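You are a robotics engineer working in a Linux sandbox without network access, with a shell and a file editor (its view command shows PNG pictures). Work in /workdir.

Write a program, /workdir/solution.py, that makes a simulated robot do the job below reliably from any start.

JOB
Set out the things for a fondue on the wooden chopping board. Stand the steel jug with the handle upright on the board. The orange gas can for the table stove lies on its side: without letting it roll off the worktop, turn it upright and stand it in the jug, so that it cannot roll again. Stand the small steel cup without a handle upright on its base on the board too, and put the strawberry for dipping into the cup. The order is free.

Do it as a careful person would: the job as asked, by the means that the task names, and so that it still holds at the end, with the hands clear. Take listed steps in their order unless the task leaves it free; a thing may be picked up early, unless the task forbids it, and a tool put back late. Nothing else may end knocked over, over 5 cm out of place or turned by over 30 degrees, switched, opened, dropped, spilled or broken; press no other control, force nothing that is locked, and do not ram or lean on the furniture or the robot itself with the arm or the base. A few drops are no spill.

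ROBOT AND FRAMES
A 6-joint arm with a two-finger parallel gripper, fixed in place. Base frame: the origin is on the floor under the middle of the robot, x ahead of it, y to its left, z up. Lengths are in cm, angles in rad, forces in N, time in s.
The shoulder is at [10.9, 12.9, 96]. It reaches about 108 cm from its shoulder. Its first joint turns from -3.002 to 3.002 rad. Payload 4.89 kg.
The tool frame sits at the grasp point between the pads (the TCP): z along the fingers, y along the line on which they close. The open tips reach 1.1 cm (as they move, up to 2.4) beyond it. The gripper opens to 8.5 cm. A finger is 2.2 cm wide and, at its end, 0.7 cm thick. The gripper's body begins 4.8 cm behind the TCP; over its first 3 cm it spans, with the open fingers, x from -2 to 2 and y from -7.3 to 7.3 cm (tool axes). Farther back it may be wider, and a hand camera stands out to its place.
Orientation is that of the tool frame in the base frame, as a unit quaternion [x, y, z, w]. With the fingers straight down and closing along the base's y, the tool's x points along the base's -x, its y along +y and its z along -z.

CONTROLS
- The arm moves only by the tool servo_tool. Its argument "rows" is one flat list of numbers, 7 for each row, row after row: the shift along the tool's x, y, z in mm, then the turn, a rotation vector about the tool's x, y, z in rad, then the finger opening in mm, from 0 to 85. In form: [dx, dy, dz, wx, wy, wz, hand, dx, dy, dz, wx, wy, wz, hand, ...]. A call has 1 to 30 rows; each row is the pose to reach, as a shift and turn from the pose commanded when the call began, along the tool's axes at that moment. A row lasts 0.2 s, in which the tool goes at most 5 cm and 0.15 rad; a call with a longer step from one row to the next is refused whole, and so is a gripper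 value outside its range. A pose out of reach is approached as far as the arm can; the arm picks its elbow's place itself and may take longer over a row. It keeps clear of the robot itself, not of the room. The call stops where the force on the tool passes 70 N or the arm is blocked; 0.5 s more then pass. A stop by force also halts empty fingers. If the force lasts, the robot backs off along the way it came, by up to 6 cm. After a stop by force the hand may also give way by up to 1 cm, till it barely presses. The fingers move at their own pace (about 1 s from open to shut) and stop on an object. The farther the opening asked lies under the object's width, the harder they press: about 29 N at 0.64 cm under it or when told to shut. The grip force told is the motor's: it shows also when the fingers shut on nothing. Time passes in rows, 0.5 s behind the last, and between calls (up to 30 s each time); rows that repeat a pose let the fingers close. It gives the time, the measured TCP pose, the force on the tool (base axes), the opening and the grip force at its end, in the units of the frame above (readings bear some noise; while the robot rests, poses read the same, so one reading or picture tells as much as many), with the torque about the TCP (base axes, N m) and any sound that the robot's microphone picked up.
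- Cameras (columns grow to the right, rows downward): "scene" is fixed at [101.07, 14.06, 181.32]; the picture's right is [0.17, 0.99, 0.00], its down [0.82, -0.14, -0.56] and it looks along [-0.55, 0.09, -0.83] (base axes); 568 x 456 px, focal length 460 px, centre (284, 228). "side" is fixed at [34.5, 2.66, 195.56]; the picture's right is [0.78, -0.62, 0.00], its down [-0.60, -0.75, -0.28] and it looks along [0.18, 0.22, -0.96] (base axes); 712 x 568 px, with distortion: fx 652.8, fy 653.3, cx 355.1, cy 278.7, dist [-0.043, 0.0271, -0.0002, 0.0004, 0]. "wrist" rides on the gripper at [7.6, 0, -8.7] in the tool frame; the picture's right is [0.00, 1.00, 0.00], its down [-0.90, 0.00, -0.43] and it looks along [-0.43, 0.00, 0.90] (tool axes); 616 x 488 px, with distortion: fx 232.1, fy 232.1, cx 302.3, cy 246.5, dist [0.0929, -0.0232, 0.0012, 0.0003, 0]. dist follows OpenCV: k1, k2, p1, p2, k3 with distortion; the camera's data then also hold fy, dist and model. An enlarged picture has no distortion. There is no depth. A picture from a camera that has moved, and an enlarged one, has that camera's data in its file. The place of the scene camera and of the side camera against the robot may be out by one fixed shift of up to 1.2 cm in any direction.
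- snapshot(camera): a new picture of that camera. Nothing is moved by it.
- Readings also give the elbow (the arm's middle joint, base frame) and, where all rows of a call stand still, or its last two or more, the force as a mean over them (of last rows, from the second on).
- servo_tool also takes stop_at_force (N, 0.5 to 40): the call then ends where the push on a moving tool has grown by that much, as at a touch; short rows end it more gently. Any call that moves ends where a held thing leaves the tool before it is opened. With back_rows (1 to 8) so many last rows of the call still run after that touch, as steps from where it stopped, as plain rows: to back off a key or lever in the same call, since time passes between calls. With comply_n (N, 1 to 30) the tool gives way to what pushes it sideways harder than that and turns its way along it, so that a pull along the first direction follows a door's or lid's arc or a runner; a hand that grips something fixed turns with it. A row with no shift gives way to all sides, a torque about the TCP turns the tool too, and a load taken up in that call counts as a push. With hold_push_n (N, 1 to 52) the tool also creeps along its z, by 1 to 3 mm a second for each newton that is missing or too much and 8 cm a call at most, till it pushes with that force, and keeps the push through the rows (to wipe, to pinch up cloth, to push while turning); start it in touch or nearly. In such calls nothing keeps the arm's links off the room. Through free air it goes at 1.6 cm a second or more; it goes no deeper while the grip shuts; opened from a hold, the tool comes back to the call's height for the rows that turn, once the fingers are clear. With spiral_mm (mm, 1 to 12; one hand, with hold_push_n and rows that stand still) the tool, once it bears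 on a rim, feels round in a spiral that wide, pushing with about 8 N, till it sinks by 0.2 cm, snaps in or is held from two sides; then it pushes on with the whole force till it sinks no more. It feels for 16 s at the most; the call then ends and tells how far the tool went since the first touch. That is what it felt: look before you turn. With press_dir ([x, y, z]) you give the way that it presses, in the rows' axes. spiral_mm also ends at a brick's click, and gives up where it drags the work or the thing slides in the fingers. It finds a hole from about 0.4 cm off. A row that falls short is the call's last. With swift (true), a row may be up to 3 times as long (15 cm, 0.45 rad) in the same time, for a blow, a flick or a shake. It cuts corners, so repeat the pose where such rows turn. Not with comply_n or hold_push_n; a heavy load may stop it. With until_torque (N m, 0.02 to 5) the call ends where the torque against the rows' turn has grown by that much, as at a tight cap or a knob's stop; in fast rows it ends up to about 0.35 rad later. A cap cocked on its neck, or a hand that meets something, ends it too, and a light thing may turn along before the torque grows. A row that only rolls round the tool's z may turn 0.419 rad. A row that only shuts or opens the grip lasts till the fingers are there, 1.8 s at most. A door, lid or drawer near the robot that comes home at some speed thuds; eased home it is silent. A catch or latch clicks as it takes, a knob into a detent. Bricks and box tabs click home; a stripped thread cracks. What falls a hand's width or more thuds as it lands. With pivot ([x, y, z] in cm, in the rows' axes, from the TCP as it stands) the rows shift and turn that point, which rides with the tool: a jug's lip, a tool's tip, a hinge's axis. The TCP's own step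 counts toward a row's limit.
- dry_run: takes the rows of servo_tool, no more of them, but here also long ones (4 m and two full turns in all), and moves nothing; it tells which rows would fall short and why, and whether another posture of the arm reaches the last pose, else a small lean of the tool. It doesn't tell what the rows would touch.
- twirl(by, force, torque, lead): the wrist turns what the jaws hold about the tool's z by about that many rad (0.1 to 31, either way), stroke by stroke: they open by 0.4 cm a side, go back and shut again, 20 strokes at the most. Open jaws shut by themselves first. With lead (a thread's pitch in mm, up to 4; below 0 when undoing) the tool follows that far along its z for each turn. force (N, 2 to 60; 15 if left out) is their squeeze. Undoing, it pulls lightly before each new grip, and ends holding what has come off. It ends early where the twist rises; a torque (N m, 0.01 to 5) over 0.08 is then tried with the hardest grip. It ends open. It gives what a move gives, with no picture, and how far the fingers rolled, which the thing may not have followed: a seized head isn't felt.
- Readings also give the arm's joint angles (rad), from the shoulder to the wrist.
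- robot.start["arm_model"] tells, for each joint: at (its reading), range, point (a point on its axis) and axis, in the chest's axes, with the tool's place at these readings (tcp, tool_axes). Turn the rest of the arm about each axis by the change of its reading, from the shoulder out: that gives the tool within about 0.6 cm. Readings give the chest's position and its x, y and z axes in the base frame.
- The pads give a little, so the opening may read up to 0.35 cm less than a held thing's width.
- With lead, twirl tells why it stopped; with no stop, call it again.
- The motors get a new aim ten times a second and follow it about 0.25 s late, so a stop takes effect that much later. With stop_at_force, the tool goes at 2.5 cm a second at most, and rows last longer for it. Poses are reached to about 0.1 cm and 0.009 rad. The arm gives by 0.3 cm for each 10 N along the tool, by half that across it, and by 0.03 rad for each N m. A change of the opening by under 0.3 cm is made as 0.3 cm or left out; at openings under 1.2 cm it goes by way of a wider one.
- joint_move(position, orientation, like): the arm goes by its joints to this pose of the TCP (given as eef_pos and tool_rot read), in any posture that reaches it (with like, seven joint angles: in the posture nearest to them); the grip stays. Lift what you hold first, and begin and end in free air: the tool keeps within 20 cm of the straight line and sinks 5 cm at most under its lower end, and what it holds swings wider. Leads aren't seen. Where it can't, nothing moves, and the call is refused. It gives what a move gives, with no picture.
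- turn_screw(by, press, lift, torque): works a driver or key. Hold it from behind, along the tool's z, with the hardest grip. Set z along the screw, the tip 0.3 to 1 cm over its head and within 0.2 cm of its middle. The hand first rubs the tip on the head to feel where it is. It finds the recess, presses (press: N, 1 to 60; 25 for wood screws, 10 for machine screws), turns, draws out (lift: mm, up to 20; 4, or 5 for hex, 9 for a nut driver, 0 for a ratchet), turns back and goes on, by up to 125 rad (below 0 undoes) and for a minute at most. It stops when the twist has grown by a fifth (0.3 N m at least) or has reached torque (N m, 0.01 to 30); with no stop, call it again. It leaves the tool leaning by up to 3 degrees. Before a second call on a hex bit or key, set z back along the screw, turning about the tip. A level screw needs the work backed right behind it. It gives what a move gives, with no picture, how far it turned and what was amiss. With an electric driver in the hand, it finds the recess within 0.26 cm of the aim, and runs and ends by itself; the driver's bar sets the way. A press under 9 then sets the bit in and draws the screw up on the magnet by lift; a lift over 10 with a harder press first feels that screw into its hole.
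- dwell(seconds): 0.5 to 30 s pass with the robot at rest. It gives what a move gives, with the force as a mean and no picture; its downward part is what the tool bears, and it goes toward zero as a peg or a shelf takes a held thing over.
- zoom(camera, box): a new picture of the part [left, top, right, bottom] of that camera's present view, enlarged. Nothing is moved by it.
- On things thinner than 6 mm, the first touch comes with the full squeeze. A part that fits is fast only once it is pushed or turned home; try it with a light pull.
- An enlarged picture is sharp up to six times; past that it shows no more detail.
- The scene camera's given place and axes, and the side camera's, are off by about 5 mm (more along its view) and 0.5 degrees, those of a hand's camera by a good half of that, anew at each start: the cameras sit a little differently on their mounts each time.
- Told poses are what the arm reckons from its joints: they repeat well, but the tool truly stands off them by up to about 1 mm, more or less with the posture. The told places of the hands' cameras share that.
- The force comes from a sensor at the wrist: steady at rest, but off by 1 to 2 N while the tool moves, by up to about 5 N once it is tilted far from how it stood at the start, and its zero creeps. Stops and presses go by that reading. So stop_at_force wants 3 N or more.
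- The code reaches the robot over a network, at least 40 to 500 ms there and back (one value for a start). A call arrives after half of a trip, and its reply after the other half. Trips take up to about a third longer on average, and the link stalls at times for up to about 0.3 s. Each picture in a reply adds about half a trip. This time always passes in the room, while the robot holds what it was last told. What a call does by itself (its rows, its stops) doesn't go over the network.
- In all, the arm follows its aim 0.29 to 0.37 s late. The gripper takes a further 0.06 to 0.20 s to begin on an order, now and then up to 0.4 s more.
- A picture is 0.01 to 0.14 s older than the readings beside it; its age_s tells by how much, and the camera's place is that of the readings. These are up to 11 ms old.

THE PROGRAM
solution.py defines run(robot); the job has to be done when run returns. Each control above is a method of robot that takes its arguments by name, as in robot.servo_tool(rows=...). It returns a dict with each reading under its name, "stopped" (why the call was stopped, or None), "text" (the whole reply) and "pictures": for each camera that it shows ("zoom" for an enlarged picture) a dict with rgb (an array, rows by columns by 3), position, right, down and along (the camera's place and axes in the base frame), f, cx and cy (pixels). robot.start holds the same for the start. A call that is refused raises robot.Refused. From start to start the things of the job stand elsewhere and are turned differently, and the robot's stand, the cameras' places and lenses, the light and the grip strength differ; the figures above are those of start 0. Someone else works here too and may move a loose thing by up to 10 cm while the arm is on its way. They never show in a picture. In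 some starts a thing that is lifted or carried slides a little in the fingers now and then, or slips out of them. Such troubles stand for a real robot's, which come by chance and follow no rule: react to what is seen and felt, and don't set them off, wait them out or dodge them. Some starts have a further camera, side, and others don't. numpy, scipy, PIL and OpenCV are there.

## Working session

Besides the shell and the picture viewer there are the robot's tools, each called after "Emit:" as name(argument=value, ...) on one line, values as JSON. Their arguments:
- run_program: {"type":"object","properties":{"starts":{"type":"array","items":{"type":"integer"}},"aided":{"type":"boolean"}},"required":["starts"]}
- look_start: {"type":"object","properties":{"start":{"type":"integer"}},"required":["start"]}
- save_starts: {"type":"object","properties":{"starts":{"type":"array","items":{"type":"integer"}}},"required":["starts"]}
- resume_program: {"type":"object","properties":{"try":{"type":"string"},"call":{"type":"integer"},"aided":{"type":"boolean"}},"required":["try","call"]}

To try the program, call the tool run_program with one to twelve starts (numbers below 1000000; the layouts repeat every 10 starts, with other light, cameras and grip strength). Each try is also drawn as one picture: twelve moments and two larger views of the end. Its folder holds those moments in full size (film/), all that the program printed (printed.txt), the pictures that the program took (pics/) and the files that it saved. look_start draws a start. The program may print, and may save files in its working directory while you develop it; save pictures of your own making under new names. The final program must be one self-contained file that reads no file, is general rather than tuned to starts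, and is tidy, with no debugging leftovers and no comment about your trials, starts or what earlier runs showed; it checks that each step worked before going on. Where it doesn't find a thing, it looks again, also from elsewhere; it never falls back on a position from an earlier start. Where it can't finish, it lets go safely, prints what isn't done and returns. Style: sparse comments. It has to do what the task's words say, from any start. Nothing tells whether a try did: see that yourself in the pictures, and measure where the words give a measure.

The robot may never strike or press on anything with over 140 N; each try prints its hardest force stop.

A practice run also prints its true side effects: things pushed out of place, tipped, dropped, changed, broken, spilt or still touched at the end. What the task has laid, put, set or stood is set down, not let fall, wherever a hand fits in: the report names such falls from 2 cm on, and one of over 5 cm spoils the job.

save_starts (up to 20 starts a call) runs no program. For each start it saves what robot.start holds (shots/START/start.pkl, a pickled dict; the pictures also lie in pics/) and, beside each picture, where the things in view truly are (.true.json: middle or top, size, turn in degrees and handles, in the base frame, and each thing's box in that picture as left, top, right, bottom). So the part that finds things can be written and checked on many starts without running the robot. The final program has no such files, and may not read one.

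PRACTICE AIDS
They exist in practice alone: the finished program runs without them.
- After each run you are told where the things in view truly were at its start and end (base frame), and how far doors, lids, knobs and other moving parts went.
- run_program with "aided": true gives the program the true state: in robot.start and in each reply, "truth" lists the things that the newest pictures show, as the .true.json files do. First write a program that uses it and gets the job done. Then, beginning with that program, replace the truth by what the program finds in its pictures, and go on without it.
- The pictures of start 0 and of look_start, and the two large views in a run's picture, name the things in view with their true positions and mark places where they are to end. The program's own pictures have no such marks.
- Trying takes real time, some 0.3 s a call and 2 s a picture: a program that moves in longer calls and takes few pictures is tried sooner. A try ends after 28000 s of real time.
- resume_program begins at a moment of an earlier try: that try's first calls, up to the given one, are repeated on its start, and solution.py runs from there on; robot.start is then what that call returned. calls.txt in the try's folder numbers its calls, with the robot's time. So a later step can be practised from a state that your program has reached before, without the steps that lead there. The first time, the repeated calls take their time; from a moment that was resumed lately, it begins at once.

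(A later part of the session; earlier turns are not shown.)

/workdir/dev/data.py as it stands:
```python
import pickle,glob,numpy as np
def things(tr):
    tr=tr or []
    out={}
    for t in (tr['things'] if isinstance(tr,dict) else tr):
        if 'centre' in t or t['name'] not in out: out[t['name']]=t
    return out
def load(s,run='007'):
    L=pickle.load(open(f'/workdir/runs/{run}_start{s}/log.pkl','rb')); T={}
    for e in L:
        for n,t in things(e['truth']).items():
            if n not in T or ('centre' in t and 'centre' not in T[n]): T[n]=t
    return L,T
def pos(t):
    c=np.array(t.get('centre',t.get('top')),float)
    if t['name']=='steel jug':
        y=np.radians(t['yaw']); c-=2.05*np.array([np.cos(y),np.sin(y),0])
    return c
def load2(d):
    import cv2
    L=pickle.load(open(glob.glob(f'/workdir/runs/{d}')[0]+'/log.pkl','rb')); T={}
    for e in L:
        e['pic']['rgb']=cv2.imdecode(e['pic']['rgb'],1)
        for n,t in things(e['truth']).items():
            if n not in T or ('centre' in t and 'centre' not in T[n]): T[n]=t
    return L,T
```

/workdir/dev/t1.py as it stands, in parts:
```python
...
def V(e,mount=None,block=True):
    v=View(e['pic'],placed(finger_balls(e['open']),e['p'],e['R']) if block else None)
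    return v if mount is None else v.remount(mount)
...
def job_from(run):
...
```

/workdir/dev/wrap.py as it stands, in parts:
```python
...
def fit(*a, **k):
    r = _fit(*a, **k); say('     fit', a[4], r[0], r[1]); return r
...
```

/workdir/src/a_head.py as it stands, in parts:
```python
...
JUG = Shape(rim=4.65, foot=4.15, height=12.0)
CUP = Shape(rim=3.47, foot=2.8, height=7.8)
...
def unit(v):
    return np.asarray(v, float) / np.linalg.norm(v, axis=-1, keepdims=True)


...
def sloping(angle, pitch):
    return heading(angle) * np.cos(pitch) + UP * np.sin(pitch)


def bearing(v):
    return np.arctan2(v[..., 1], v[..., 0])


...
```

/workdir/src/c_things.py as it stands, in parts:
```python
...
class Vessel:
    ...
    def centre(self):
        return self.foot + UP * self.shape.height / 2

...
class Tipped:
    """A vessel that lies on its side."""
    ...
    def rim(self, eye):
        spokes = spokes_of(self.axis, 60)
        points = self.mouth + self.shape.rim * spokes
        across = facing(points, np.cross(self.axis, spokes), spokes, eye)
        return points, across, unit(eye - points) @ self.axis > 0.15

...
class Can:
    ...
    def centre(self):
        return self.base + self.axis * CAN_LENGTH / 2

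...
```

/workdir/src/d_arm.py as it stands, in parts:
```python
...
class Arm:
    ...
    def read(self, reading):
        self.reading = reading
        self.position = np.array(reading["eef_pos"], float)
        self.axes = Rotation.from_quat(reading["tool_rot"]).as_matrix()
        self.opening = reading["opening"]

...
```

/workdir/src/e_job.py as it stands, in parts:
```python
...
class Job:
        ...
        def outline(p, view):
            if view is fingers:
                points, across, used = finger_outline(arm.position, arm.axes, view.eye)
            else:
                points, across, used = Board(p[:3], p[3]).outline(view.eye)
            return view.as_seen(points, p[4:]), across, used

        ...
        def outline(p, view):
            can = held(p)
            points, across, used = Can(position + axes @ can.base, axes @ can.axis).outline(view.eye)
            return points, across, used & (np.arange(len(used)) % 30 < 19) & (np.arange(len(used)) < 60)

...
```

View /workdir/v/a.png

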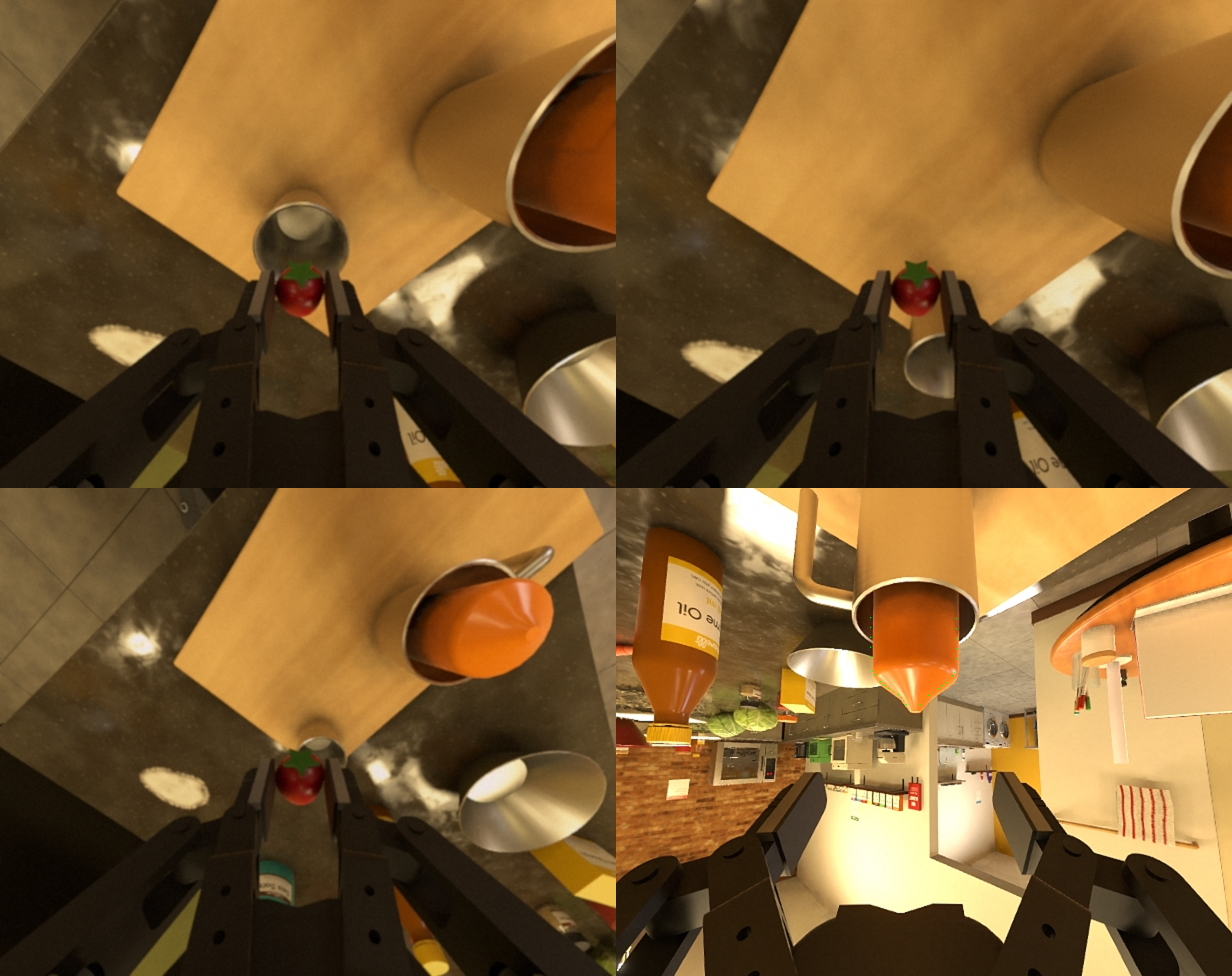

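```bash
cd /workdir; for s in 42 46; do grep -v "fit " runs/026_start$s/log.txt | grep -B7 -A12 "SHOVE\|no room" | grep -v "snapshot\|^> sight\|^< travel None" | cut -c1-220; done; for s in 43 49 45; do echo == $s;  grep -v "fit " runs/026_start$s/log.txt | sed -n '/Tipped/,/< set_on_board/p' | grep -v "snapshot\|^> sight\|^< travel None\|holds" | cut -c1-200 | head -50; done
```

```text
< sight (0.06585966465314122, Can(base=array([43.  , 71.61, 93.72]), axis=array([ 0.71, -0.71,  0.  ])))
  #41 servo_tool 2  t 81.0 [57.49, 57.2, 101.06] op 2.48 0.0 F [0.0, -0.7, 0.3]  
  #42 servo_tool 2  t 82.2 [57.49, 57.2, 101.06] op 2.48 0.1 F [-0.07, -0.59, 0.27]  
  #43 servo_tool 13 5 t 85.6 [57.54, 57.14, 95.32] op 2.48 0.1 F [0.1, -0.1, 0.2]  
SHOVE Grasp(pose=array([57.52, 57.14, 95.33, -0.78,  0.  ]), opening=2.5, widths=None, depth=4.2, way=array([0., 0., 1.]), final=True, push=array([-2.76,  2.75, -0.  ]))
  #45 servo_tool 15 10 t 89.7 [54.81, 59.85, 95.33] op 2.48 0.1 F [1.2, -1.4, 1.4]  
  #46 servo_tool 15  t 93.5 [55.44, 59.15, 107.55] op 2.48 0.0 F [0.0, -0.8, -0.1]  
< sight (1.7110033375700489, Can(base=array([41.14, 72.76, 93.74]), axis=array([ 0.73, -0.68,  0.  ])))
> travel [51.38, 63.21, 100.75, -0.75, -0.55] [w208 c15]
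  #48 servo_tool 9  t 96.6 [51.41, 63.23, 100.73] op 2.48 0.1 F [1.5, -0.2, 0.1]  
< sight (0.15453883787207698, Can(base=array([41.13, 72.7 , 93.6 ]), axis=array([ 0.73, -0.68,  0.  ])))
  #50 servo_tool 2  t 98.3 [51.38, 63.09, 100.63] op 8.51 0.4 F [1.5, -0.8, 0.2]  
< let_go None
  #33 servo_tool 3  t 65.5 [45.14, 39.36, 116.72] op 3.19 0.1 F [0.3, 0.0, -0.2]  
< sight (0.6411042965056499, V([44.35 43.3  92.98] h105))
< set_on_board None
> home_in can [w151 c9]
< home_in SETBACK no room to grasp the can
> recover [w153 c10]
  #35 servo_tool 2 8 t 69.6 [45.15, 39.37, 116.71] op 8.47 0.0 F [0.3, 0.0, -0.5]  
< recover None
> travel [34.58, 41.03, 134.97, 0.96, 0.0] [w158 c10]
  #36 servo_tool 9  t 72.3 [34.58, 41.0, 135.03] op 8.47 0.0 F [0.0, -0.1, -0.2]  
> travel [48.3, 26.66, 134.97, 0.56, 0.0] [w165 c10]
  #38 servo_tool 7  t 74.8 [48.34, 26.72, 135.0] op 8.47 0.1 F [-0.1, 0.1, -0.3]  
> travel [55.34, 8.08, 134.97, 0.16, 0.0] [w171 c10]
--
< sight (0.08593712863960913, Can(base=array([60.81, 60.81, 93.72]), axis=array([ 0.71, -0.7 , -0.  ])))
  #52 servo_tool 2  t 103.8 [58.0, 63.67, 100.97] op 2.52 0.1 F [-0.2, 0.2, -0.1]  
  #53 servo_tool 2  t 105.1 [58.0, 63.67, 100.97] op 2.52 0.0 F [-0.17, 0.0, 0.15]  
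  #54 servo_tool 13 5 t 108.5 [58.05, 63.61, 95.32] op 2.52 0.0 F [-0.1, 0.0, 0.1]  
SHOVE Grasp(pose=array([57.98, 63.63, 95.28,  0.79,  0.  ]), opening=2.5, widths=None, depth=4.2, way=array([0., 0., 1.]), final=True, push=array([ 2.77, -2.75,  0.  ]))
  #56 servo_tool 14 10 t 112.5 [60.63, 60.92, 95.31] op 2.47 0.1 F [-2.2, 2.1, 2.4]  
  #57 servo_tool 15  t 116.3 [59.95, 61.58, 107.42] op 2.52 0.0 F [0.1, 0.0, -0.5]  
< sight (1.320826409740124, Can(base=array([62.27, 58.66, 93.71]), axis=array([ 0.71, -0.71,  0.  ])))
> travel [72.19, 48.78, 101.23, -0.78, -0.45] [w269 c22]
  #59 servo_tool 15  t 120.9 [72.19, 48.74, 101.26] op 2.52 0.2 F [-0.9, 0.1, 0.0]  
< sight (0.09330047844973328, Can(base=array([62.23, 58.59, 93.64]), axis=array([ 0.71, -0.7 ,  0.  ])))
  #61 servo_tool 2  t 123.3 [72.17, 48.75, 101.11] op 7.25 0.0 F [-0.9, 0.0, -0.2]  
== 43
< take_stock ({'jug': Tipped(shape=Shape(rim=4.65, foot=4.15, height=12.0), centre=array([72.84, 28.35, 94.96]), axis=array([-0.32, -0.95,  0.05]), roll=np.float64(-2.654814054059062)), 'can': Can(bas
> home_in jug [w280 c33]
> travel [65.63, 20.91, 106.81, 1.24, 0.75] [w280 c33]
  #46 servo_tool 17  t 117.5 [65.79, 20.9, 106.96] op 8.51 0.2 F [0.9, -0.6, -0.1]  
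  #47 servo_tool 2  t 118.9 [65.61, 20.94, 106.77] op 8.51 0.1 F [1.6, -0.7, 0.1]  
< sight (0.1720067489647723, Tipped(shape=Shape(rim=4.65, foot=4.15, height=12.0), centre=array([72.87, 28.52, 94.92]), axis=array([-0.34, -0.94,  0.04]), roll=np.float64(-2.655211033427696)))
> travel [73.91, 18.17, 99.79, 1.23, 0.76] [w383 c35]
  #49 servo_tool 7  t 123.8 [73.89, 18.23, 99.75] op 8.51 0.1 F [0.8, -0.6, -0.1]  
< sight (0.4864553030983551, Tipped(shape=Shape(rim=4.65, foot=4.15, height=12.0), centre=array([73.06, 28.97, 94.9 ]), axis=array([-0.35, -0.94,  0.04]), roll=np.float64(-2.655211033427696)))
  #51 servo_tool 2  t 127.3 [74.0, 18.55, 99.76] op 3.25 0.0 F [1.2, -1.5, 0.8]  
  #52 servo_tool 2  t 128.7 [74.0, 18.55, 99.76] op 3.25 0.0 F [1.29, -1.42, 0.53]  
  #53 servo_tool 14 5 t 132.4 [75.36, 22.46, 95.43] op 3.25 0.1 F [2.4, -1.4, -0.1]  
< home_in Grasp(pose=array([75.39, 22.48, 95.41,  1.21,  0.76]), opening=3.2, widths=(0.15, 1.7), depth=4.5, way=array([-0.24, -0.65,  0.72]), final=True, push=None)
  #55 servo_tool 2  t 135.9 [75.37, 22.44, 95.44] op 1.04 44.0 F [1.66, -1.02, -0.07]  
> take jug [w454 c38]
  #56 servo_tool 8  t 138.5 [73.06, 23.36, 100.43] op 1.04 43.9 F [1.8, -0.6, -2.3]  
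< take None
> set_on_board [w462 c38]
> travel [37.31, 41.11, 106.76, 1.21, -0.77] [w462 c38]
  #57 servo_tool 25  t 144.7 [47.8, 29.42, 107.95] op 1.04 44.0 F [0.5, -0.6, -1.0]  
  #58 servo_tool 13  t 148.5 [37.22, 41.06, 106.78] op 1.04 43.6 F [-1.2, 1.0, -0.7]  
> lower [37.31, 41.11, 104.26, 1.21, -0.77] 2.8 [w500 c38]
  #59 servo_tool 22 4.5 t 151.8 [37.3, 41.06, 104.46] op 1.04 43.9 F [-0.7, -0.4, -0.8] stopped in row 12: the force on the tool 
< lower None
> let_go [0.24, 0.65, 0.72] [w511 c38]
  #60 servo_tool 2  t 153.6 [37.31, 41.05, 104.47] op 3.19 0.1 F [-1.01, -0.36, -0.27]  
  #61 servo_tool 7  t 156.0 [38.71, 44.99, 108.76] op 3.19 0.0 F [-1.3, 0.3, -0.5]  
< let_go None
  #62 servo_tool 3  t 157.5 [38.75, 45.0, 115.24] op 3.19 0.0 F [-0.9, 0.1, -0.3]  
< sight (0.6646741464224667, V([33.69 42.29 93.04] h189))
< set_on_board None
== 49
< take_stock ({'jug': Tipped(shape=Shape(rim=4.65, foot=4.15, height=12.0), centre=array([77.09, 19.07, 94.92]), axis=array([-0.95, -0.31,  0.04]), roll=np.float64(-0.5047225048961765)), 'can': Can(ba
> home_in jug [w251 c26]
> travel [66.77, 20.39, 106.28, 0.31, 0.76] [w251 c26]
  #47 servo_tool 15  t 103.2 [66.93, 20.53, 106.3] op 8.51 0.1 F [3.4, 0.2, 0.5]  
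  #48 servo_tool 2  t 104.4 [66.8, 20.39, 106.3] op 8.51 0.2 F [3.6, 0.1, 0.4]  
< sight (0.17732111535465458, Tipped(shape=Shape(rim=4.65, foot=4.15, height=12.0), centre=array([77.26, 19.08, 94.9 ]), axis=array([-0.95, -0.3 ,  0.04]), roll=np.float64(-0.5047225048961765)))
> travel [66.97, 20.49, 99.77, 0.31, 0.76] [w336 c28]
  #50 servo_tool 5  t 108.0 [66.99, 20.53, 99.74] op 8.51 0.0 F [4.0, 0.0, 0.2]  
< sight (0.5826005409700652, Tipped(shape=Shape(rim=4.65, foot=4.15, height=12.0), centre=array([77.84, 19.18, 94.89]), axis=array([-0.95, -0.32,  0.04]), roll=np.float64(-0.5047225048961765)))
> travel [67.51, 20.35, 99.76, 0.33, 0.76] [w352 c29]
  #52 servo_tool 3  t 111.2 [67.45, 20.36, 99.79] op 8.51 0.0 F [3.8, 0.3, 0.6]  
< sight (0.17027401776067622, Tipped(shape=Shape(rim=4.65, foot=4.15, height=12.0), centre=array([77.97, 19.08, 94.87]), axis=array([-0.95, -0.3 ,  0.04]), roll=np.float64(-0.5047225048961765)))
  #54 servo_tool 2  t 115.7 [67.72, 20.51, 99.76] op 3.19 0.0 F [3.5, -0.1, 0.2]  
  #55 servo_tool 2  t 116.9 [67.72, 20.51, 99.76] op 3.19 0.1 F [3.5, 0.24, 0.15]  
  #56 servo_tool 13 5 t 120.3 [71.63, 21.73, 95.46] op 3.19 0.1 F [3.5, -0.1, 0.7]  
< home_in Grasp(pose=array([71.62, 21.75, 95.4 ,  0.3 ,  0.76]), opening=3.2, widths=(0.15, 1.7), depth=4.5, way=array([-0.65, -0.21,  0.73]), final=True, push=None)
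  #58 servo_tool 2  t 123.0 [71.62, 21.73, 95.37] op 1.1 44.3 F [3.32, 0.08, 0.49]  
> take jug [w412 c32]
  #59 servo_tool 7  t 125.2 [71.65, 21.75, 100.45] op 0.61 43.1 F [2.9, -0.1, -1.1]  
< take None
> set_on_board [w418 c32]
> travel [39.15, 45.77, 106.8, 0.3, -0.77] [w418 c32]
  #60 servo_tool 25  t 131.3 [49.54, 37.99, 107.94] op 0.61 43.1 F [-0.8, -0.6, -1.2]  
  #61 servo_tool 11  t 134.3 [39.08, 45.74, 106.74] op 0.61 43.1 F [-2.1, -0.7, -1.3]  
> lower [39.15, 45.77, 104.3, 0.3, -0.77] 2.8 [w443 c33]
  #62 servo_tool 21 4.5 t 136.8 [39.16, 45.74, 105.04] op 0.61 43.1 F [-2.5, -0.7, -0.6] stopped in row 9: the force on the tool  
< lower None
> let_go [0.67, 0.21, 0.71] [w450 c33]
  #63 servo_tool 2  t 138.3 [39.15, 45.74, 105.04] op 3.19 0.5 F [-2.61, -0.64, -0.49]  
  #64 servo_tool 7  t 140.5 [43.09, 47.01, 109.38] op 3.19 0.1 F [-2.7, -0.5, -1.2]  
< let_go None
  #65 servo_tool 3  t 141.9 [43.11, 47.02, 115.84] op 3.19 0.0 F [-2.0, -0.2, -1.0]  
< sight (2.96063321207062, V([37.43 42.48 93.05] h243))
< set_on_board None
== 45
< take_stock ({'jug': V([70.28 29.24 90.5 ] h45), 'can': Can(base=array([43.01, 62.03, 93.55]), axis=array([ 0.71, -0.71,  0.01])), 'cup': Tipped(shape=Shape(rim=3.47, foot=2.8, height=7.8), centre=ar
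> home_in jug [w220 c16]
> travel [67.04, 26.0, 113.2, -0.79, 0.0] [w220 c16]
  #48 servo_tool 19  t 98.8 [67.16, 26.17, 112.99] op 8.53 0.1 F [-0.3, -0.1, -0.4]  
  #49 servo_tool 2  t 100.1 [67.06, 25.99, 113.19] op 8.53 0.1 F [-0.1, 0.0, -0.4]  
< sight (0.08153549784166134, V([70.36 29.21 90.5 ] h45))
> travel [67.12, 25.98, 106.7, -0.79, 0.0] [w260 c16]
  #51 servo_tool 3  t 102.2 [67.19, 25.97, 106.73] op 8.53 0.2 F [0.3, -0.3, 0.3]  
< sight (0.020697109700959327, V([70.35 29.21 90.52] h45))
  #53 servo_tool 2  t 104.6 [67.05, 25.97, 106.66] op 3.17 0.1 F [0.0, -0.4, 0.4]  
  #54 servo_tool 2  t 105.8 [67.05, 25.96, 106.66] op 3.17 0.0 F [0.07, -0.19, 0.29]  
  #55 servo_tool 14 5 t 109.5 [67.13, 26.04, 100.56] op 3.17 0.0 F [-0.2, 0.0, 0.3]  
< home_in Grasp(pose=array([ 67.11,  25.97, 100.52,  -0.79,   0.  ]), opening=3.2, widths=(0.15, 1.7), depth=4.7, way=array([0., 0., 1.]), final=True, push=None)
  #57 servo_tool 2  t 111.8 [67.2, 26.08, 100.78] op 0.6 33.7 F [0.65, 0.4, 2.68]  
> take jug [w296 c17]
  #58 servo_tool 7  t 114.1 [67.19, 26.05, 105.57] op 0.6 33.6 F [0.0, -0.3, -1.4]  
  #59 servo_tool 2  t 115.3 [67.19, 26.06, 105.76] op 0.6 32.9 F [0.3, -0.1, -1.4]  
< take None
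> set_on_board [w309 c17]
> travel [38.36, 40.19, 105.41, 0.79, 0.0] [w309 c17]
  #60 servo_tool 25  t 121.4 [38.34, 40.12, 105.35] op 0.57 33.1 F [0.1, -0.2, -1.0]  
> lower [38.36, 40.19, 102.91, 0.79, -0.0] 2.8 [w332 c17]
  #61 servo_tool 21 4.5 t 124.2 [38.38, 40.11, 103.51] op 0.57 33.4 F [0.3, -0.1, 0.0] stopped in row 10: the force on the tool 
< lower None
> let_go [0.0, 0.0, 1.0] [w343 c17]
  #62 servo_tool 2  t 125.9 [38.37, 40.12, 103.52] op 3.2 0.1 F [0.28, -0.41, -0.06]  
  #63 servo_tool 8  t 128.3 [38.34, 40.1, 109.71] op 3.2 0.0 F [0.4, -0.3, -1.0]  
< let_go None
  #64 servo_tool 3  t 129.8 [38.34, 40.11, 116.21] op 3.2 0.1 F [0.4, -0.4, -0.3]  
< sight (0.7766070059309523, V([35.69 42.9  92.92] h135))
< set_on_board None
< sight (0.21721154888386027, Tipped(shape=Shape(rim=3.47, foot=2.8, height=7.8), centre=array([66.02,  1.79, 93.57]), axis=array([-0.99,  0.11,  0.1 ]), roll=None))
> travel [59.63, 2.47, 98.76, -0.11, 0.7] [w543 c20]
  #90 servo_tool 3  t 193.8 [59.61, 2.54, 98.74] op 8.53 0.1 F [-2.5, 0.0, -1.2]  
< sight (0.3342421538303829, Tipped(shape=Shape(rim=3.47, foot=2.8, height=7.8), centre=array([66.31,  1.63, 93.51]), axis=array([-0.99,  0.08,  0.1 ]), roll=None))
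> travel [59.89, 2.13, 98.69, -0.08, 0.7] [w550 c21]
  #92 servo_tool 3  t 196.4 [59.94, 2.07, 98.69] op 8.53 0.1 F [-2.8, 0.0, -1.0]  
< sight (0.21417184490198662, Tipped(shape=Shape(rim=3.47, foot=2.8, height=7.8), centre=array([66.49,  1.71, 93.41]), axis=array([-0.99,  0.06,  0.09]), roll=None))
  #94 servo_tool 2  t 198.6 [60.07, 2.11, 98.57] op 8.53 0.1 F [-2.5, 0.1, -1.2]  
  #95 servo_tool 2  t 199.9 [60.07, 2.11, 98.57] op 8.53 0.1 F [-2.38, 0.15, -0.94]  
  #96 servo_tool 14 5 t 203.6 [64.27, 1.87, 93.65] op 8.53 0.0 F [-2.5, -0.1, -0.9]  
< home_in Grasp(pose=array([64.25,  1.84, 93.62, -0.06,  0.71]), opening=8.5, widths=(5.8, 7.5), depth=5.0, way=array([-0.65,  0.04,  0.76]), final=True, push=None)
  #98 servo_tool 2  t 206.3 [64.25, 1.87, 93.66] op 6.55 33.8 F [-2.68, -0.02, -0.69]  
> take cup [w582 c23]
  #99 servo_tool 7  t 208.6 [64.32, 3.39, 98.62] op 6.55 34.0 F [-2.2, -0.1, -2.1]  
< take None
> set_on_board [w587 c23]
> travel [40.07, 28.05, 101.56, 0.46, -0.77] [w587 c23]
  #100 servo_tool 25  t 214.7 [42.07, 26.02, 101.55] op 6.55 34.7 F [1.1, -0.4, -0.5]  
  #101 servo_tool 4  t 216.4 [40.14, 28.03, 101.61] op 6.55 33.7 F [0.7, -0.4, -0.9]  
```

```bash
cd /workdir; cat > dev/h14.py <<'E'
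exec(open('dev/t1.py').read())
import re
def cases():
    for run in ('026_start43','026_start49','026_start45','026_start47','025_start34'):
        job,L,T=job_from(run); txt=open(f'runs/{run}/log.txt').read().split('\n')
        known=None; pic=None; out=[]
        for l in txt:
            m=re.search(r'snapshot pic (\d+)',l)
            if m: pic=int(m[1])
            m=re.search(r"Tipped\(shape=Shape\(rim=([\d.]+).*?centre=array\((.*?)\), axis=array\((.*?)\), roll=(?:np.float64\((.*?)\)|None)",l)
            if m and l.startswith('< take_stock'): known=Tipped(JUG if m[1]=='4.65' else CUP,np.array(eval(m[2])),unit(eval(m[3])),m[4] and float(m[4]))
            elif m and l.startswith('< sight'): out.append((pic,known))
        yield run,job,L,out[:7]
if __name__=='__main__':
  for run,job,L,out in cases():
    print(run)
    for i,known in out:
        v=V(L[i],L[i]['mount']); shape=known.shape
        def lying(p): return Tipped(shape,p[:3],sloping(*p[3:5]),p[5] if shape is JUG else None)
        g=[*known.centre,bearing(known.axis),np.arcsin(known.axis[2]),known.roll or 0]
        rel=lambda p: np.array([(p[:3]-known.centre)@known.axis,(p[:3]-known.centre)@known.left,p[2]-known.centre[2]])
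        p,w=fit(lambda p,view: lying(p).outline(view.eye),g,[0.6,0.6,0.08,0.06,0.01,0.03],[v],"light chill shade",(0.7,0.4))
        q,r=fit(lambda p,view: lying(p).rim(view.eye),p,[0.6,0.6,0.05,0.02,0.01,0.01],[v],"shine",(0.4,0.3),0.04)
        p2,w2=fit(lambda p,view: lying(p).outline(view.eye),g,[0.6,0.6,0.08,0.06,0.01,0.03],[v],"light chill",(0.7,0.4))
        print('  ',i,'dist %.0f'%np.linalg.norm(v.eye-known.mouth),rel(p),'%.2f'%w,'| rim',rel(q),'%.2f'%r,'| no shade',rel(p2),'%.2f'%w2)
E
python3 dev/h14.py
```

```text
026_start43
   17 dist 20 [-0.17 -0.02 -0.04] 0.74 | rim [-0.07  0.2  -0.03] 0.73 | no shade [0.09 0.07 0.01] 0.77
   18 dist 16 [-0.57  0.07 -0.03] 0.85 | rim [-0.11  0.14 -0.01] 0.70 | no shade [0.13 0.14 0.09] 0.67
026_start49
   17 dist 20 [-0.16  0.05 -0.02] 0.71 | rim [-0.23  0.13 -0.  ] 0.57 | no shade [-0.11  0.05  0.03] 0.81
   18 dist 17 [-0.73  0.11 -0.02] 0.84 | rim [-0.33  0.13 -0.02] 0.53 | no shade [-0.06  0.02  0.07] 0.68
   19 dist 16 [-0.62  0.01 -0.01] 0.70 | rim [-0.34  0.08 -0.  ] 0.52 | no shade [-0.07 -0.01  0.08] 0.70
026_start45
   27 dist 19 [ 0.19  0.   -0.04] 0.48 | rim [-0.05  0.16 -0.05] 0.55 | no shade [ 0.01  0.09 -0.01] 0.74
   28 dist 16 [-0.07  0.08 -0.09] 0.56 | rim [-0.36 -0.03 -0.1 ] 0.80 | no shade [-0.01  0.05 -0.04] 0.89
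   29 dist 15 [-0.12  0.08 -0.1 ] 0.64 | rim [-0.4  -0.03 -0.1 ] 0.78 | no shade [-0.02  0.01  0.  ] 0.89
026_start47
   19 dist 20 [-0.18  0.15 -0.05] 0.75 | rim [ 0.13  0.04 -0.04] 0.70 | no shade [ 0.02  0.05 -0.07] 0.89
   20 dist 16 [-0.51  0.26 -0.13] 0.88 | rim [ 0.06  0.16 -0.09] 0.96 | no shade [-0.19  0.15 -0.02] 0.81
   21 dist 16 [-0.44  0.18 -0.09] 0.80 | rim [ 0.1   0.08 -0.06] 0.89 | no shade [-0.19  0.16 -0.01] 0.81
   23 dist 16 [-0.4   0.34 -0.05] 0.73 | rim [ 0.12  0.23 -0.03] 0.80 | no shade [-0.19  0.26 -0.03] 0.81
   24 dist 16 [-0.38  0.37 -0.03] 0.75 | rim [ 0.11  0.31 -0.01] 0.81 | no shade [-0.2   0.31 -0.01] 0.80
   32 dist 24 [-0.01  0.09  0.  ] 0.77 | rim [-0.22  0.13  0.  ] 0.20 | no shade [-0.02  0.14 -0.  ] 0.64
   33 dist 17 [ 0.02  0.17 -0.01] 0.71 | rim [ 0.02  0.17 -0.01] 0.00 | no shade [ 0.    0.17 -0.01] 0.58
025_start34
   51 dist 19 [ 0.22  0.06 -0.04] 0.46 | rim [-0.21  0.06 -0.04] 0.43 | no shade [ 0.21  0.08 -0.01] 0.56
   108 dist 19 [ 0.24  0.07 -0.05] 0.51 | rim [-0.19  0.02 -0.05] 0.52 | no shade [ 0.24  0.08 -0.01] 0.58
   109 dist 16 [ 0.31  0.12 -0.  ] 0.65 | rim [ 0.01  0.17 -0.01] 0.62 | no shade [0.31 0.11 0.  ] 0.74
   110 dist 17 [ 0.34  0.14 -0.02] 0.64 | rim [ 0.02  0.19 -0.03] 0.53 | no shade [ 0.36  0.16 -0.02] 0.74
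   111 dist 12 [-0.2   0.16 -0.22] 0.53 | rim [-0.22  0.27 -0.18] 0.70 | no shade [ 0.09  0.24 -0.1 ] 0.53
```

```bash
cd /workdir && wc -l src/*.py && cat src/a_head.py src/b_view.py
```

```text
  158 src/a_head.py
  256 src/b_view.py
  474 src/c_things.py
  121 src/d_arm.py
  702 src/e_job.py
 1711 total
"""Sets out the fondue things on the chopping board: jug, gas can in it, cup, strawberry in it.

Lengths are in cm, angles in rad. A pose is (x, y, z, yaw, tilt): the jaws close along a level
line, the hand camera looks towards yaw, and a positive tilt swings the fingers that way too.
"""
from dataclasses import dataclass
from functools import cached_property, partial
from itertools import product

import cv2
import numpy as np
from scipy.signal import fftconvolve
from scipy.spatial.transform import Rotation

UP = np.array([0.0, 0.0, 1.0])
TAU = 2 * np.pi


@dataclass(frozen=True)
class Shape:
    rim: float
    foot: float
    height: float

    @property
    def taper(self):
        return (self.rim - self.foot) / self.height

    @property
    def girth(self):
        """How high its middle is when it lies on its side."""
        return (self.rim + RIM_BEAD + self.foot) / 2


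JUG = Shape(rim=4.65, foot=4.15, height=12.0)
CUP = Shape(rim=3.47, foot=2.8, height=7.8)
BOWL = Shape(rim=9.75, foot=5.0, height=7.7)
RIM_BEAD, VESSEL_FLOOR = 0.15, 0.4
HANDLE_REACH, HANDLE_DROP, HANDLE_RADIUS, STRUT_GRIP = 7.9, 1.35, 0.45, 6.05
BOARD_LENGTH, BOARD_WIDTH, BOARD_THICKNESS, BOARD_BEVEL = 45.0, 30.0, 2.5, 0.4
CAN_RADIUS, CAN_LENGTH = 3.2, 18.5
CAN_PROFILE = ([0.0, 15.5, 16.2, 17.0, 17.6, CAN_LENGTH], [3.2, 3.2, 2.9, 1.9, 1.05, 0.4])
BERRY_RADIUS = 1.4

OPEN = 8.5
WALL_WIDTHS, CUP_WIDTHS, CAN_WIDTHS = (0.15, 1.7), (5.8, 7.5), (5.85, 6.95)
MARGIN = 4.0
HIGH_HOVER, LOW_HOVER = 6.5, 1.5
CAN_GRIP = 14.0  # from the can's base, so that the fingers stay above the jug's rim
CAN_HOVER = JUG.height + 2.6
RIM_GRIP = 2.0  # deep enough for the bead of the rim to sit behind the pads
CUP_DIP = 2.85  # how far fingers that hold the strawberry fit into the cup


class Setback(Exception):
    """A step did not go as planned."""


# ---------------------------------------------------------------- geometry

def unit(v):
    return np.asarray(v, float) / np.linalg.norm(v, axis=-1, keepdims=True)


def heading(angle):
    angle = np.asarray(angle, float)
    return np.stack([np.cos(angle), np.sin(angle), np.zeros_like(angle)], -1)


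def sloping(angle, pitch):
    return heading(angle) * np.cos(pitch) + UP * np.sin(pitch)


def bearing(v):
    return np.arctan2(v[..., 1], v[..., 0])


def turned(v, angle):
    return Rotation.from_rotvec(angle * UP).apply(v)


def wrap(angle):
    return (angle + np.pi) % TAU - np.pi


def apart(a, b):
    return np.hypot(a[..., 0] - b[..., 0], a[..., 1] - b[..., 1])


def at_height(point, z):
    return np.array([point[0], point[1], z], float)


def turns(count):
    return np.arange(count) * TAU / count


def spokes_of(axis, count):
    first = unit(np.cross(axis, [0.48, 0.6, 0.64]))
    return heading(turns(count)) @ np.array([first, np.cross(axis, first), axis])


def corner_gap(a, b):
    """Signed distance from a corner, given those from its two faces."""
    return np.hypot(np.maximum(a, 0), np.maximum(b, 0)) + np.minimum(np.maximum(a, b), 0)


def tool_axes(yaw, tilt):
    ahead, tilt = heading(yaw), np.asarray(tilt, float)[..., None]
    z = ahead * np.sin(tilt) - UP * np.cos(tilt)
    x = -ahead * np.cos(tilt) - UP * np.sin(tilt)
    return np.stack([x, np.cross(z, x), z], -1)


def shifted(pose, shift):
    return pose + np.array([*shift, 0, 0])


def spaced(poses, step, turn=0.12):
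    """The straight path through poses, in even steps, without its start."""
    path = []
    for a, b in zip(poses, poses[1:]):
        count = np.ceil(max(np.linalg.norm(b[:3] - a[:3]) / step, np.linalg.norm(b[3:] - a[3:]) / turn) - 1e-3)
        path += [a + (b - a) * (k + 1) / count for k in range(int(count))]
    return np.array(path or [poses[-1]])


def fingertip(opening):
    """How far the tips reach beyond the TCP."""
    return float(np.interp(opening, [0.0, 3.0, 5.0, 6.4, 8.5], [2.4, 2.35, 2.1, 1.8, 1.1]))


def finger_balls(opening):
    """Balls (x, y, z, radius) that fill the fingers and the palm, in the tool frame."""
    half, tip = opening / 2, fingertip(opening)
    one = [(x, half + 0.4, tip - d, 0.45) for x in (-0.7, 0, 0.7) for d in (0.4, 1.2, 2.0, 2.8)]
    one += [(x, half + 0.7, tip - d, 0.6) for x in (-0.3, 0.3) for d in (1.4, 2.4, 3.4)]
    one += [(x, half + 0.7, tip - 4.7, 0.9) for x in (-1.0, 1.0)]
    one += [(0, (half + 2.3) * (1 - k) + 6.1 * k, tip - 4.9 - 4.8 * k, 0.95) for k in np.linspace(0, 1, 5)]
    for k in (0.33, 0.67):
        one += [(x, (half + 0.7) * (1 - k) + 1.3 * k, (tip - 4.7) * (1 - k) - 8 * k, 1.0) for x in (-1, 1)]
    one = np.array(one + [(0, 1.6, -7.0, 2.4)])
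    return np.vstack([one, one * [1, -1, 1, 1]])


def hand_balls(opening):
    body = [(0, 0, z, 4.0) for z in (-11.0, -13.5, -16.0, -19.0)]
    camera = [(7.9, 0, -9.4, 2.3), (5.0, 0, -11.0, 1.3), (-4.3, 0, -9.5, 2.2)]
    return np.vstack([finger_balls(opening), body, camera])


def as_balls(points, radius):
    return np.concatenate([points, np.full_like(points[..., :1], radius)], -1)


def placed(balls, position, axes):
    centres = position[..., None, :] + balls[:, :3] @ np.swapaxes(axes, -1, -2)
    return as_balls(centres, 0) + balls * [0, 0, 0, 1]


# ---------------------------------------------------------------- pictures

class View:
    """A picture with its camera model. Balls in `blockers` hide what lies behind them."""

    def __init__(self, picture, blockers=None):
        self.picture = picture
        self.rgb = np.asarray(picture["rgb"])
        self.eye = np.asarray(picture["position"], float)
        self.axes = np.column_stack([unit(picture[k]) for k in ("right", "down", "along")])
        self.focal = np.array([picture["f"], picture.get("fy", picture["f"])], float)
        self.centre = np.array([picture["cx"], picture["cy"]], float) - 0.5
        dist = picture.get("dist")
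        self.dist = np.zeros(5) if dist is None else np.asarray(dist, float)
        self.blockers = blockers

    def remount(self, mount):
        """Corrects the camera by a shift and a turn along its own axes."""
        self.eye = self.eye + self.axes @ mount[:3]
        self.axes = self.axes @ Rotation.from_rotvec(mount[3:]).as_matrix()
        self.__dict__.pop("clear", None)
        return self

    def as_seen(self, points, mount):
        """Where points would appear to this camera if it truly sat at `mount`."""
        local = (points - self.eye) @ self.axes - mount[:3]
        return self.eye + local @ Rotation.from_rotvec(mount[3:]).as_matrix() @ self.axes.T

    def distort(self, x, y):
        k1, k2, p1, p2, k3 = self.dist
        r = x * x + y * y
        gain = 1 + r * (k1 + r * (k2 + r * k3))
        return (x * gain + 2 * p1 * x * y + p2 * (r + 2 * x * x),
                y * gain + 2 * p2 * x * y + p1 * (r + 2 * y * y))

    def project(self, points):
        local = (np.asarray(points, float) - self.eye) @ self.axes
        depth = np.maximum(local[..., 2], 1e-3)
        x, y = local[..., 0] / depth, local[..., 1] / depth
        inside = x * x + y * y < 3.2
        x, y = self.distort(np.where(inside, x, 0), np.where(inside, y, 0))
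        return np.where(inside[..., None], np.stack([x, y], -1) * self.focal + self.centre, -99.0)

    def rays(self, pixels):
        wanted = (np.asarray(pixels, float) - self.centre) / self.focal
        xy = wanted.copy()
        for _ in range(8):
            xy += wanted - np.stack(self.distort(xy[..., 0], xy[..., 1]), -1)
        return unit(np.concatenate([xy, np.ones_like(xy[..., :1])], -1) @ self.axes.T)

    def on_plane(self, pixels, z):
        rays = self.rays(pixels)
        return self.eye + rays * ((z - self.eye[2]) / rays[..., 2:])

    def sample(self, feature, points):
        """Values of a feature at a 2D array of points, and whether each is in sight."""
        pixels = self.project(points).astype(np.float32)
        values = cv2.remap(getattr(self, feature), pixels, None, cv2.INTER_LINEAR, borderMode=cv2.BORDER_REPLICATE)
        return values, cv2.remap(self.clear, pixels, None, cv2.INTER_NEAREST) > 0

    def share(self, feature, centre, radius=0.7):
        """The mean of a feature over a small ball."""
        disc = radius * heading(turns(12)) @ self.axes.T
        return float(self.sample(feature, centre + np.array([disc, disc / 2]))[0].mean())

    def trace(self, features, points, across, reach):
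        """How far across each point the nearby bright ridge ("shine") or falling edge of any feature lies."""
        pixel = np.linalg.norm(points - self.eye, axis=1) / self.focal[0]
        shifts = np.linspace(-1, 1, 41) * np.maximum(reach, 2.5 * pixel)[:, None]
        responses = []
        for feature in features.split():
            width = (1.2 * pixel + (RIM_BEAD if feature == "shine" else 0))[:, None]
            (inner, _), (middle, seen), (outer, _) = (
                self.sample(feature, points[:, None] + (shifts + k * width)[..., None] * across[:, None])
                for k in (-1, 0, 1))
            responses.append(middle - np.maximum(inner, outer) if feature == "shine" else inner - outer)
        response = np.max(responses, 0) * seen * np.hanning(61)[10:51] ** 0.5
        near = np.abs(np.arange(41) - response.argmax(1)[:, None]) <= 6
        weights = np.maximum(response - 0.7 * response.max(1, keepdims=True), 0) * near + 1e-9
        return (weights * shifts).sum(1) / weights.sum(1), response.max(1), seen[:, 12:29].all(1), pixel

    @cached_property
    def clear(self):
        rows, columns = self.rgb.shape[:2]
        mask = np.ones((rows // 4, columns // 4), np.uint8)
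        if self.blockers is not None:
            rays = self.rays(np.stack(np.meshgrid(*(np.arange(n) * 4 + 1.5 for n in mask.shape[::-1])), -1))
            offsets = self.blockers[:, :3] - self.eye
            limit = np.sqrt(np.maximum((offsets ** 2).sum(1) - (self.blockers[:, 3] + 0.15) ** 2, 0))
            mask[(rays @ offsets.T > limit).any(-1)] = 0
            mask = cv2.morphologyEx(mask, cv2.MORPH_OPEN, np.ones((5, 5), np.uint8))
        mask = cv2.resize(mask, (columns, rows), interpolation=cv2.INTER_NEAREST)
        mask[[0, 1, -2, -1], :] = mask[:, [0, 1, -2, -1]] = 0
        return mask

    @cached_property
    def smooth(self):
        return cv2.GaussianBlur(self.rgb.astype(np.float32), (0, 0), 0.7)

    @cached_property
    def light(self):
        return np.log(self.smooth.mean(-1) + 25)

    @cached_property
    def shade(self):
        return -self.light

    @cached_property
    def shine(self):
        return np.log(self.smooth[..., 1:].mean(-1) + 40)

    @cached_property
    def hsv(self):
        hue, saturation, value = np.moveaxis(cv2.cvtColor(self.smooth / 255, cv2.COLOR_RGB2HSV), -1, 0)
        return np.where(hue > 300, hue - 360, hue), saturation, value

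    def colour(self, low, high, saturation, value):
        h, s, v = self.hsv
        return ((h > low) & (h < high) & (s > saturation) & (v > value)).astype(np.float32)

    @cached_property
    def warmth(self):
        return (self.smooth[..., 0] - self.smooth[..., 2]) / 128

    @cached_property
    def chill(self):
        return -self.warmth

    @cached_property
    def wood(self):
        return np.clip((self.warmth - 0.45) / 0.3, 0, 1) * self.colour(29, 64, 0.3, 0.6)

    @cached_property
    def red(self):
        return self.colour(-20, 14, 0.55, 0.18)

    @cached_property
    def dim_red(self):
        return self.colour(-20, 14, 0.55, 0.06)

    @cached_property
    def green(self):
        return self.colour(68, 140, 0.45, 0.2)

    @cached_property
    def yellow(self):
        return self.colour(40, 66, 0.25, 0.75)

    @cached_property
    def amber(self):
        return self.colour(18, 40, 0.75, 0.2)

    @cached_property
    def redness(self):
        return (self.smooth[..., 0] - self.smooth[..., 1]) / 80

    @cached_property
    def orange(self):
        """Near 1 on the can, near 0 on the board, the worktop and steel."""
        red, green, _ = np.moveaxis(self.smooth, -1, 0)
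        return np.clip(((red - green) / (red + 20) - 0.21) / 0.09, 0, 1) * self.colour(13, 38, 0.42, 0.3)

    @cached_property
    def bright_orange(self):
        lit = self.orange * np.clip((self.hsv[2] - 0.6) / 0.15, 0, 1)
        return cv2.morphologyEx(lit, cv2.MORPH_CLOSE, np.ones((5, 5), np.uint8))


class Map:
    """A square seen from above, in which several views vote for where a thing is."""

    def __init__(self, centre, half, step=0.25):
        self.step = step
        ticks = np.arange(-half, half + step / 2, step)
        self.points = np.stack(np.meshgrid(centre[0] + ticks, centre[1] + ticks, [0.0]), -1)[:, :, 0]

    def offsets(self, half):
        count = int(np.ceil(half / self.step))
        ticks = np.arange(-count, count + 1) * self.step
        return ticks[None, :] + 1j * ticks[:, None]

    def blend(self, views, z, feature):
        total, count = 0.0, 0.5 if len(views) > 1 else 0.01
        for view in views:
            image, seen = view.sample("light" if feature == "edges" else feature, self.points + z * UP)
            if feature == "edges":
                slope = cv2.Scharr(image, -1, 1, 0, scale=1 / 32) + 1j * cv2.Scharr(image, -1, 0, 1, scale=1 / 32)
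                image = slope ** 2 / (np.abs(slope) ** 2 + (0.14 * self.step) ** 2)
            total, count = total + image * seen, count + seen
        return total / count

    def match(self, image, inside, outside=None, weight=1.0):
        kernel = inside / np.abs(inside).sum() - (0 if outside is None else weight * outside / outside.sum())
        return fftconvolve(image, kernel[::-1, ::-1], mode="same").real

    def rings(self, views, z, radius):
        d = self.offsets(radius + 1)
        kernel = np.exp(-((np.abs(d) - radius) / 0.3) ** 2 - 2j * np.angle(d))
        return self.match(self.blend(views, z, "edges"), kernel)

    def discs(self, views, z, feature, radius, weight=1.0):
        d = np.abs(self.offsets(radius + 2.2))
        return self.match(self.blend(views, z, feature), d < radius, (d > radius + 0.9) & (d < radius + 2.2), weight)

    def bars(self, views, z, feature, half_length, half_width, count, weight=1.0):
        """The best score of a bar at each place, and its direction. Edges count where they run along it."""
        image, scores = self.blend(views, z, feature), []
        for angle in turns(count) / 2:
            d = self.offsets(np.hypot(half_length, half_width) + 4) * np.exp(-1j * angle)
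            beyond = np.maximum(np.abs(d.real) - half_length, np.abs(d.imag) - half_width)
            aligned = -image * np.exp(-2j * angle) if feature == "edges" else image
            scores.append(self.match(aligned, beyond < 0, (beyond > 0.5) & (beyond < 2.5), weight))
        return np.max(scores, 0), np.argmax(scores, 0) * np.pi / count

    def peak(self, scores, z, *extras):
        index = np.unravel_index(np.argmax(scores), scores.shape)
        return (float(scores[index]), self.points[index] + z * UP, *(extra[index] for extra in extras))

    def peaks(self, count, least, scores, z, *extras):
        for _ in range(count):
            score, point, *rest = self.peak(scores, z, *extras)
            if score > least:
                yield point, *rest
            scores = np.where(apart(self.points, point) < 6, -1, scores)


def fit(outline, guess, spread, views, feature, reaches=(0.8, 0.4, 0.25), contrast=0.1):
    """Fits the parameters of outline(parameters, view) -> (points, across, used) to edges.

    Gives the parameters and the share of the outline in sight that the pictures bear out.
    """
    guess, spread = np.array(guess, float), np.array(spread, float)
    parameters, support = guess.copy(), 0.0
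    for reach in reaches:
        parts = []
        for view in views:
            points, across, used = outline(parameters, view)
            gap, strength, seen, pixel = view.trace(feature, points, across, reach)
            slopes = [((outline(parameters + nudge, view)[0] - points) * across).sum(1) * 100
                      for nudge in np.diag(spread / 100)]
            parts.append(np.column_stack([gap, strength > contrast, pixel, *slopes])[used & seen])
        table = np.vstack(parts)
        gap, found, pixel, slopes = table[:, 0], table[:, 1], table[:, 2], table[:, 3:]
        if found.sum() < 12:
            return parameters, 0.0
        noise, step = 0.03 + 0.5 * pixel, np.zeros(len(guess))
        for slack in (reach, reach / 2, reach / 4, 0, 0, 0):
            miss = gap - slopes @ step
            weights = found / noise ** 2 / (1 + (miss / (noise + slack)) ** 2) ** 2
            step = np.linalg.solve(slopes.T * weights @ slopes + 4 * np.eye(len(guess)),
                                   slopes.T * weights @ gap + 4 * (guess - parameters) / spread)
        parameters = parameters + step * spread
        support = float((found * (np.abs(gap - slopes @ step) < 0.06 + noise)).sum() / max(len(gap), 30))
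    return parameters, support
```

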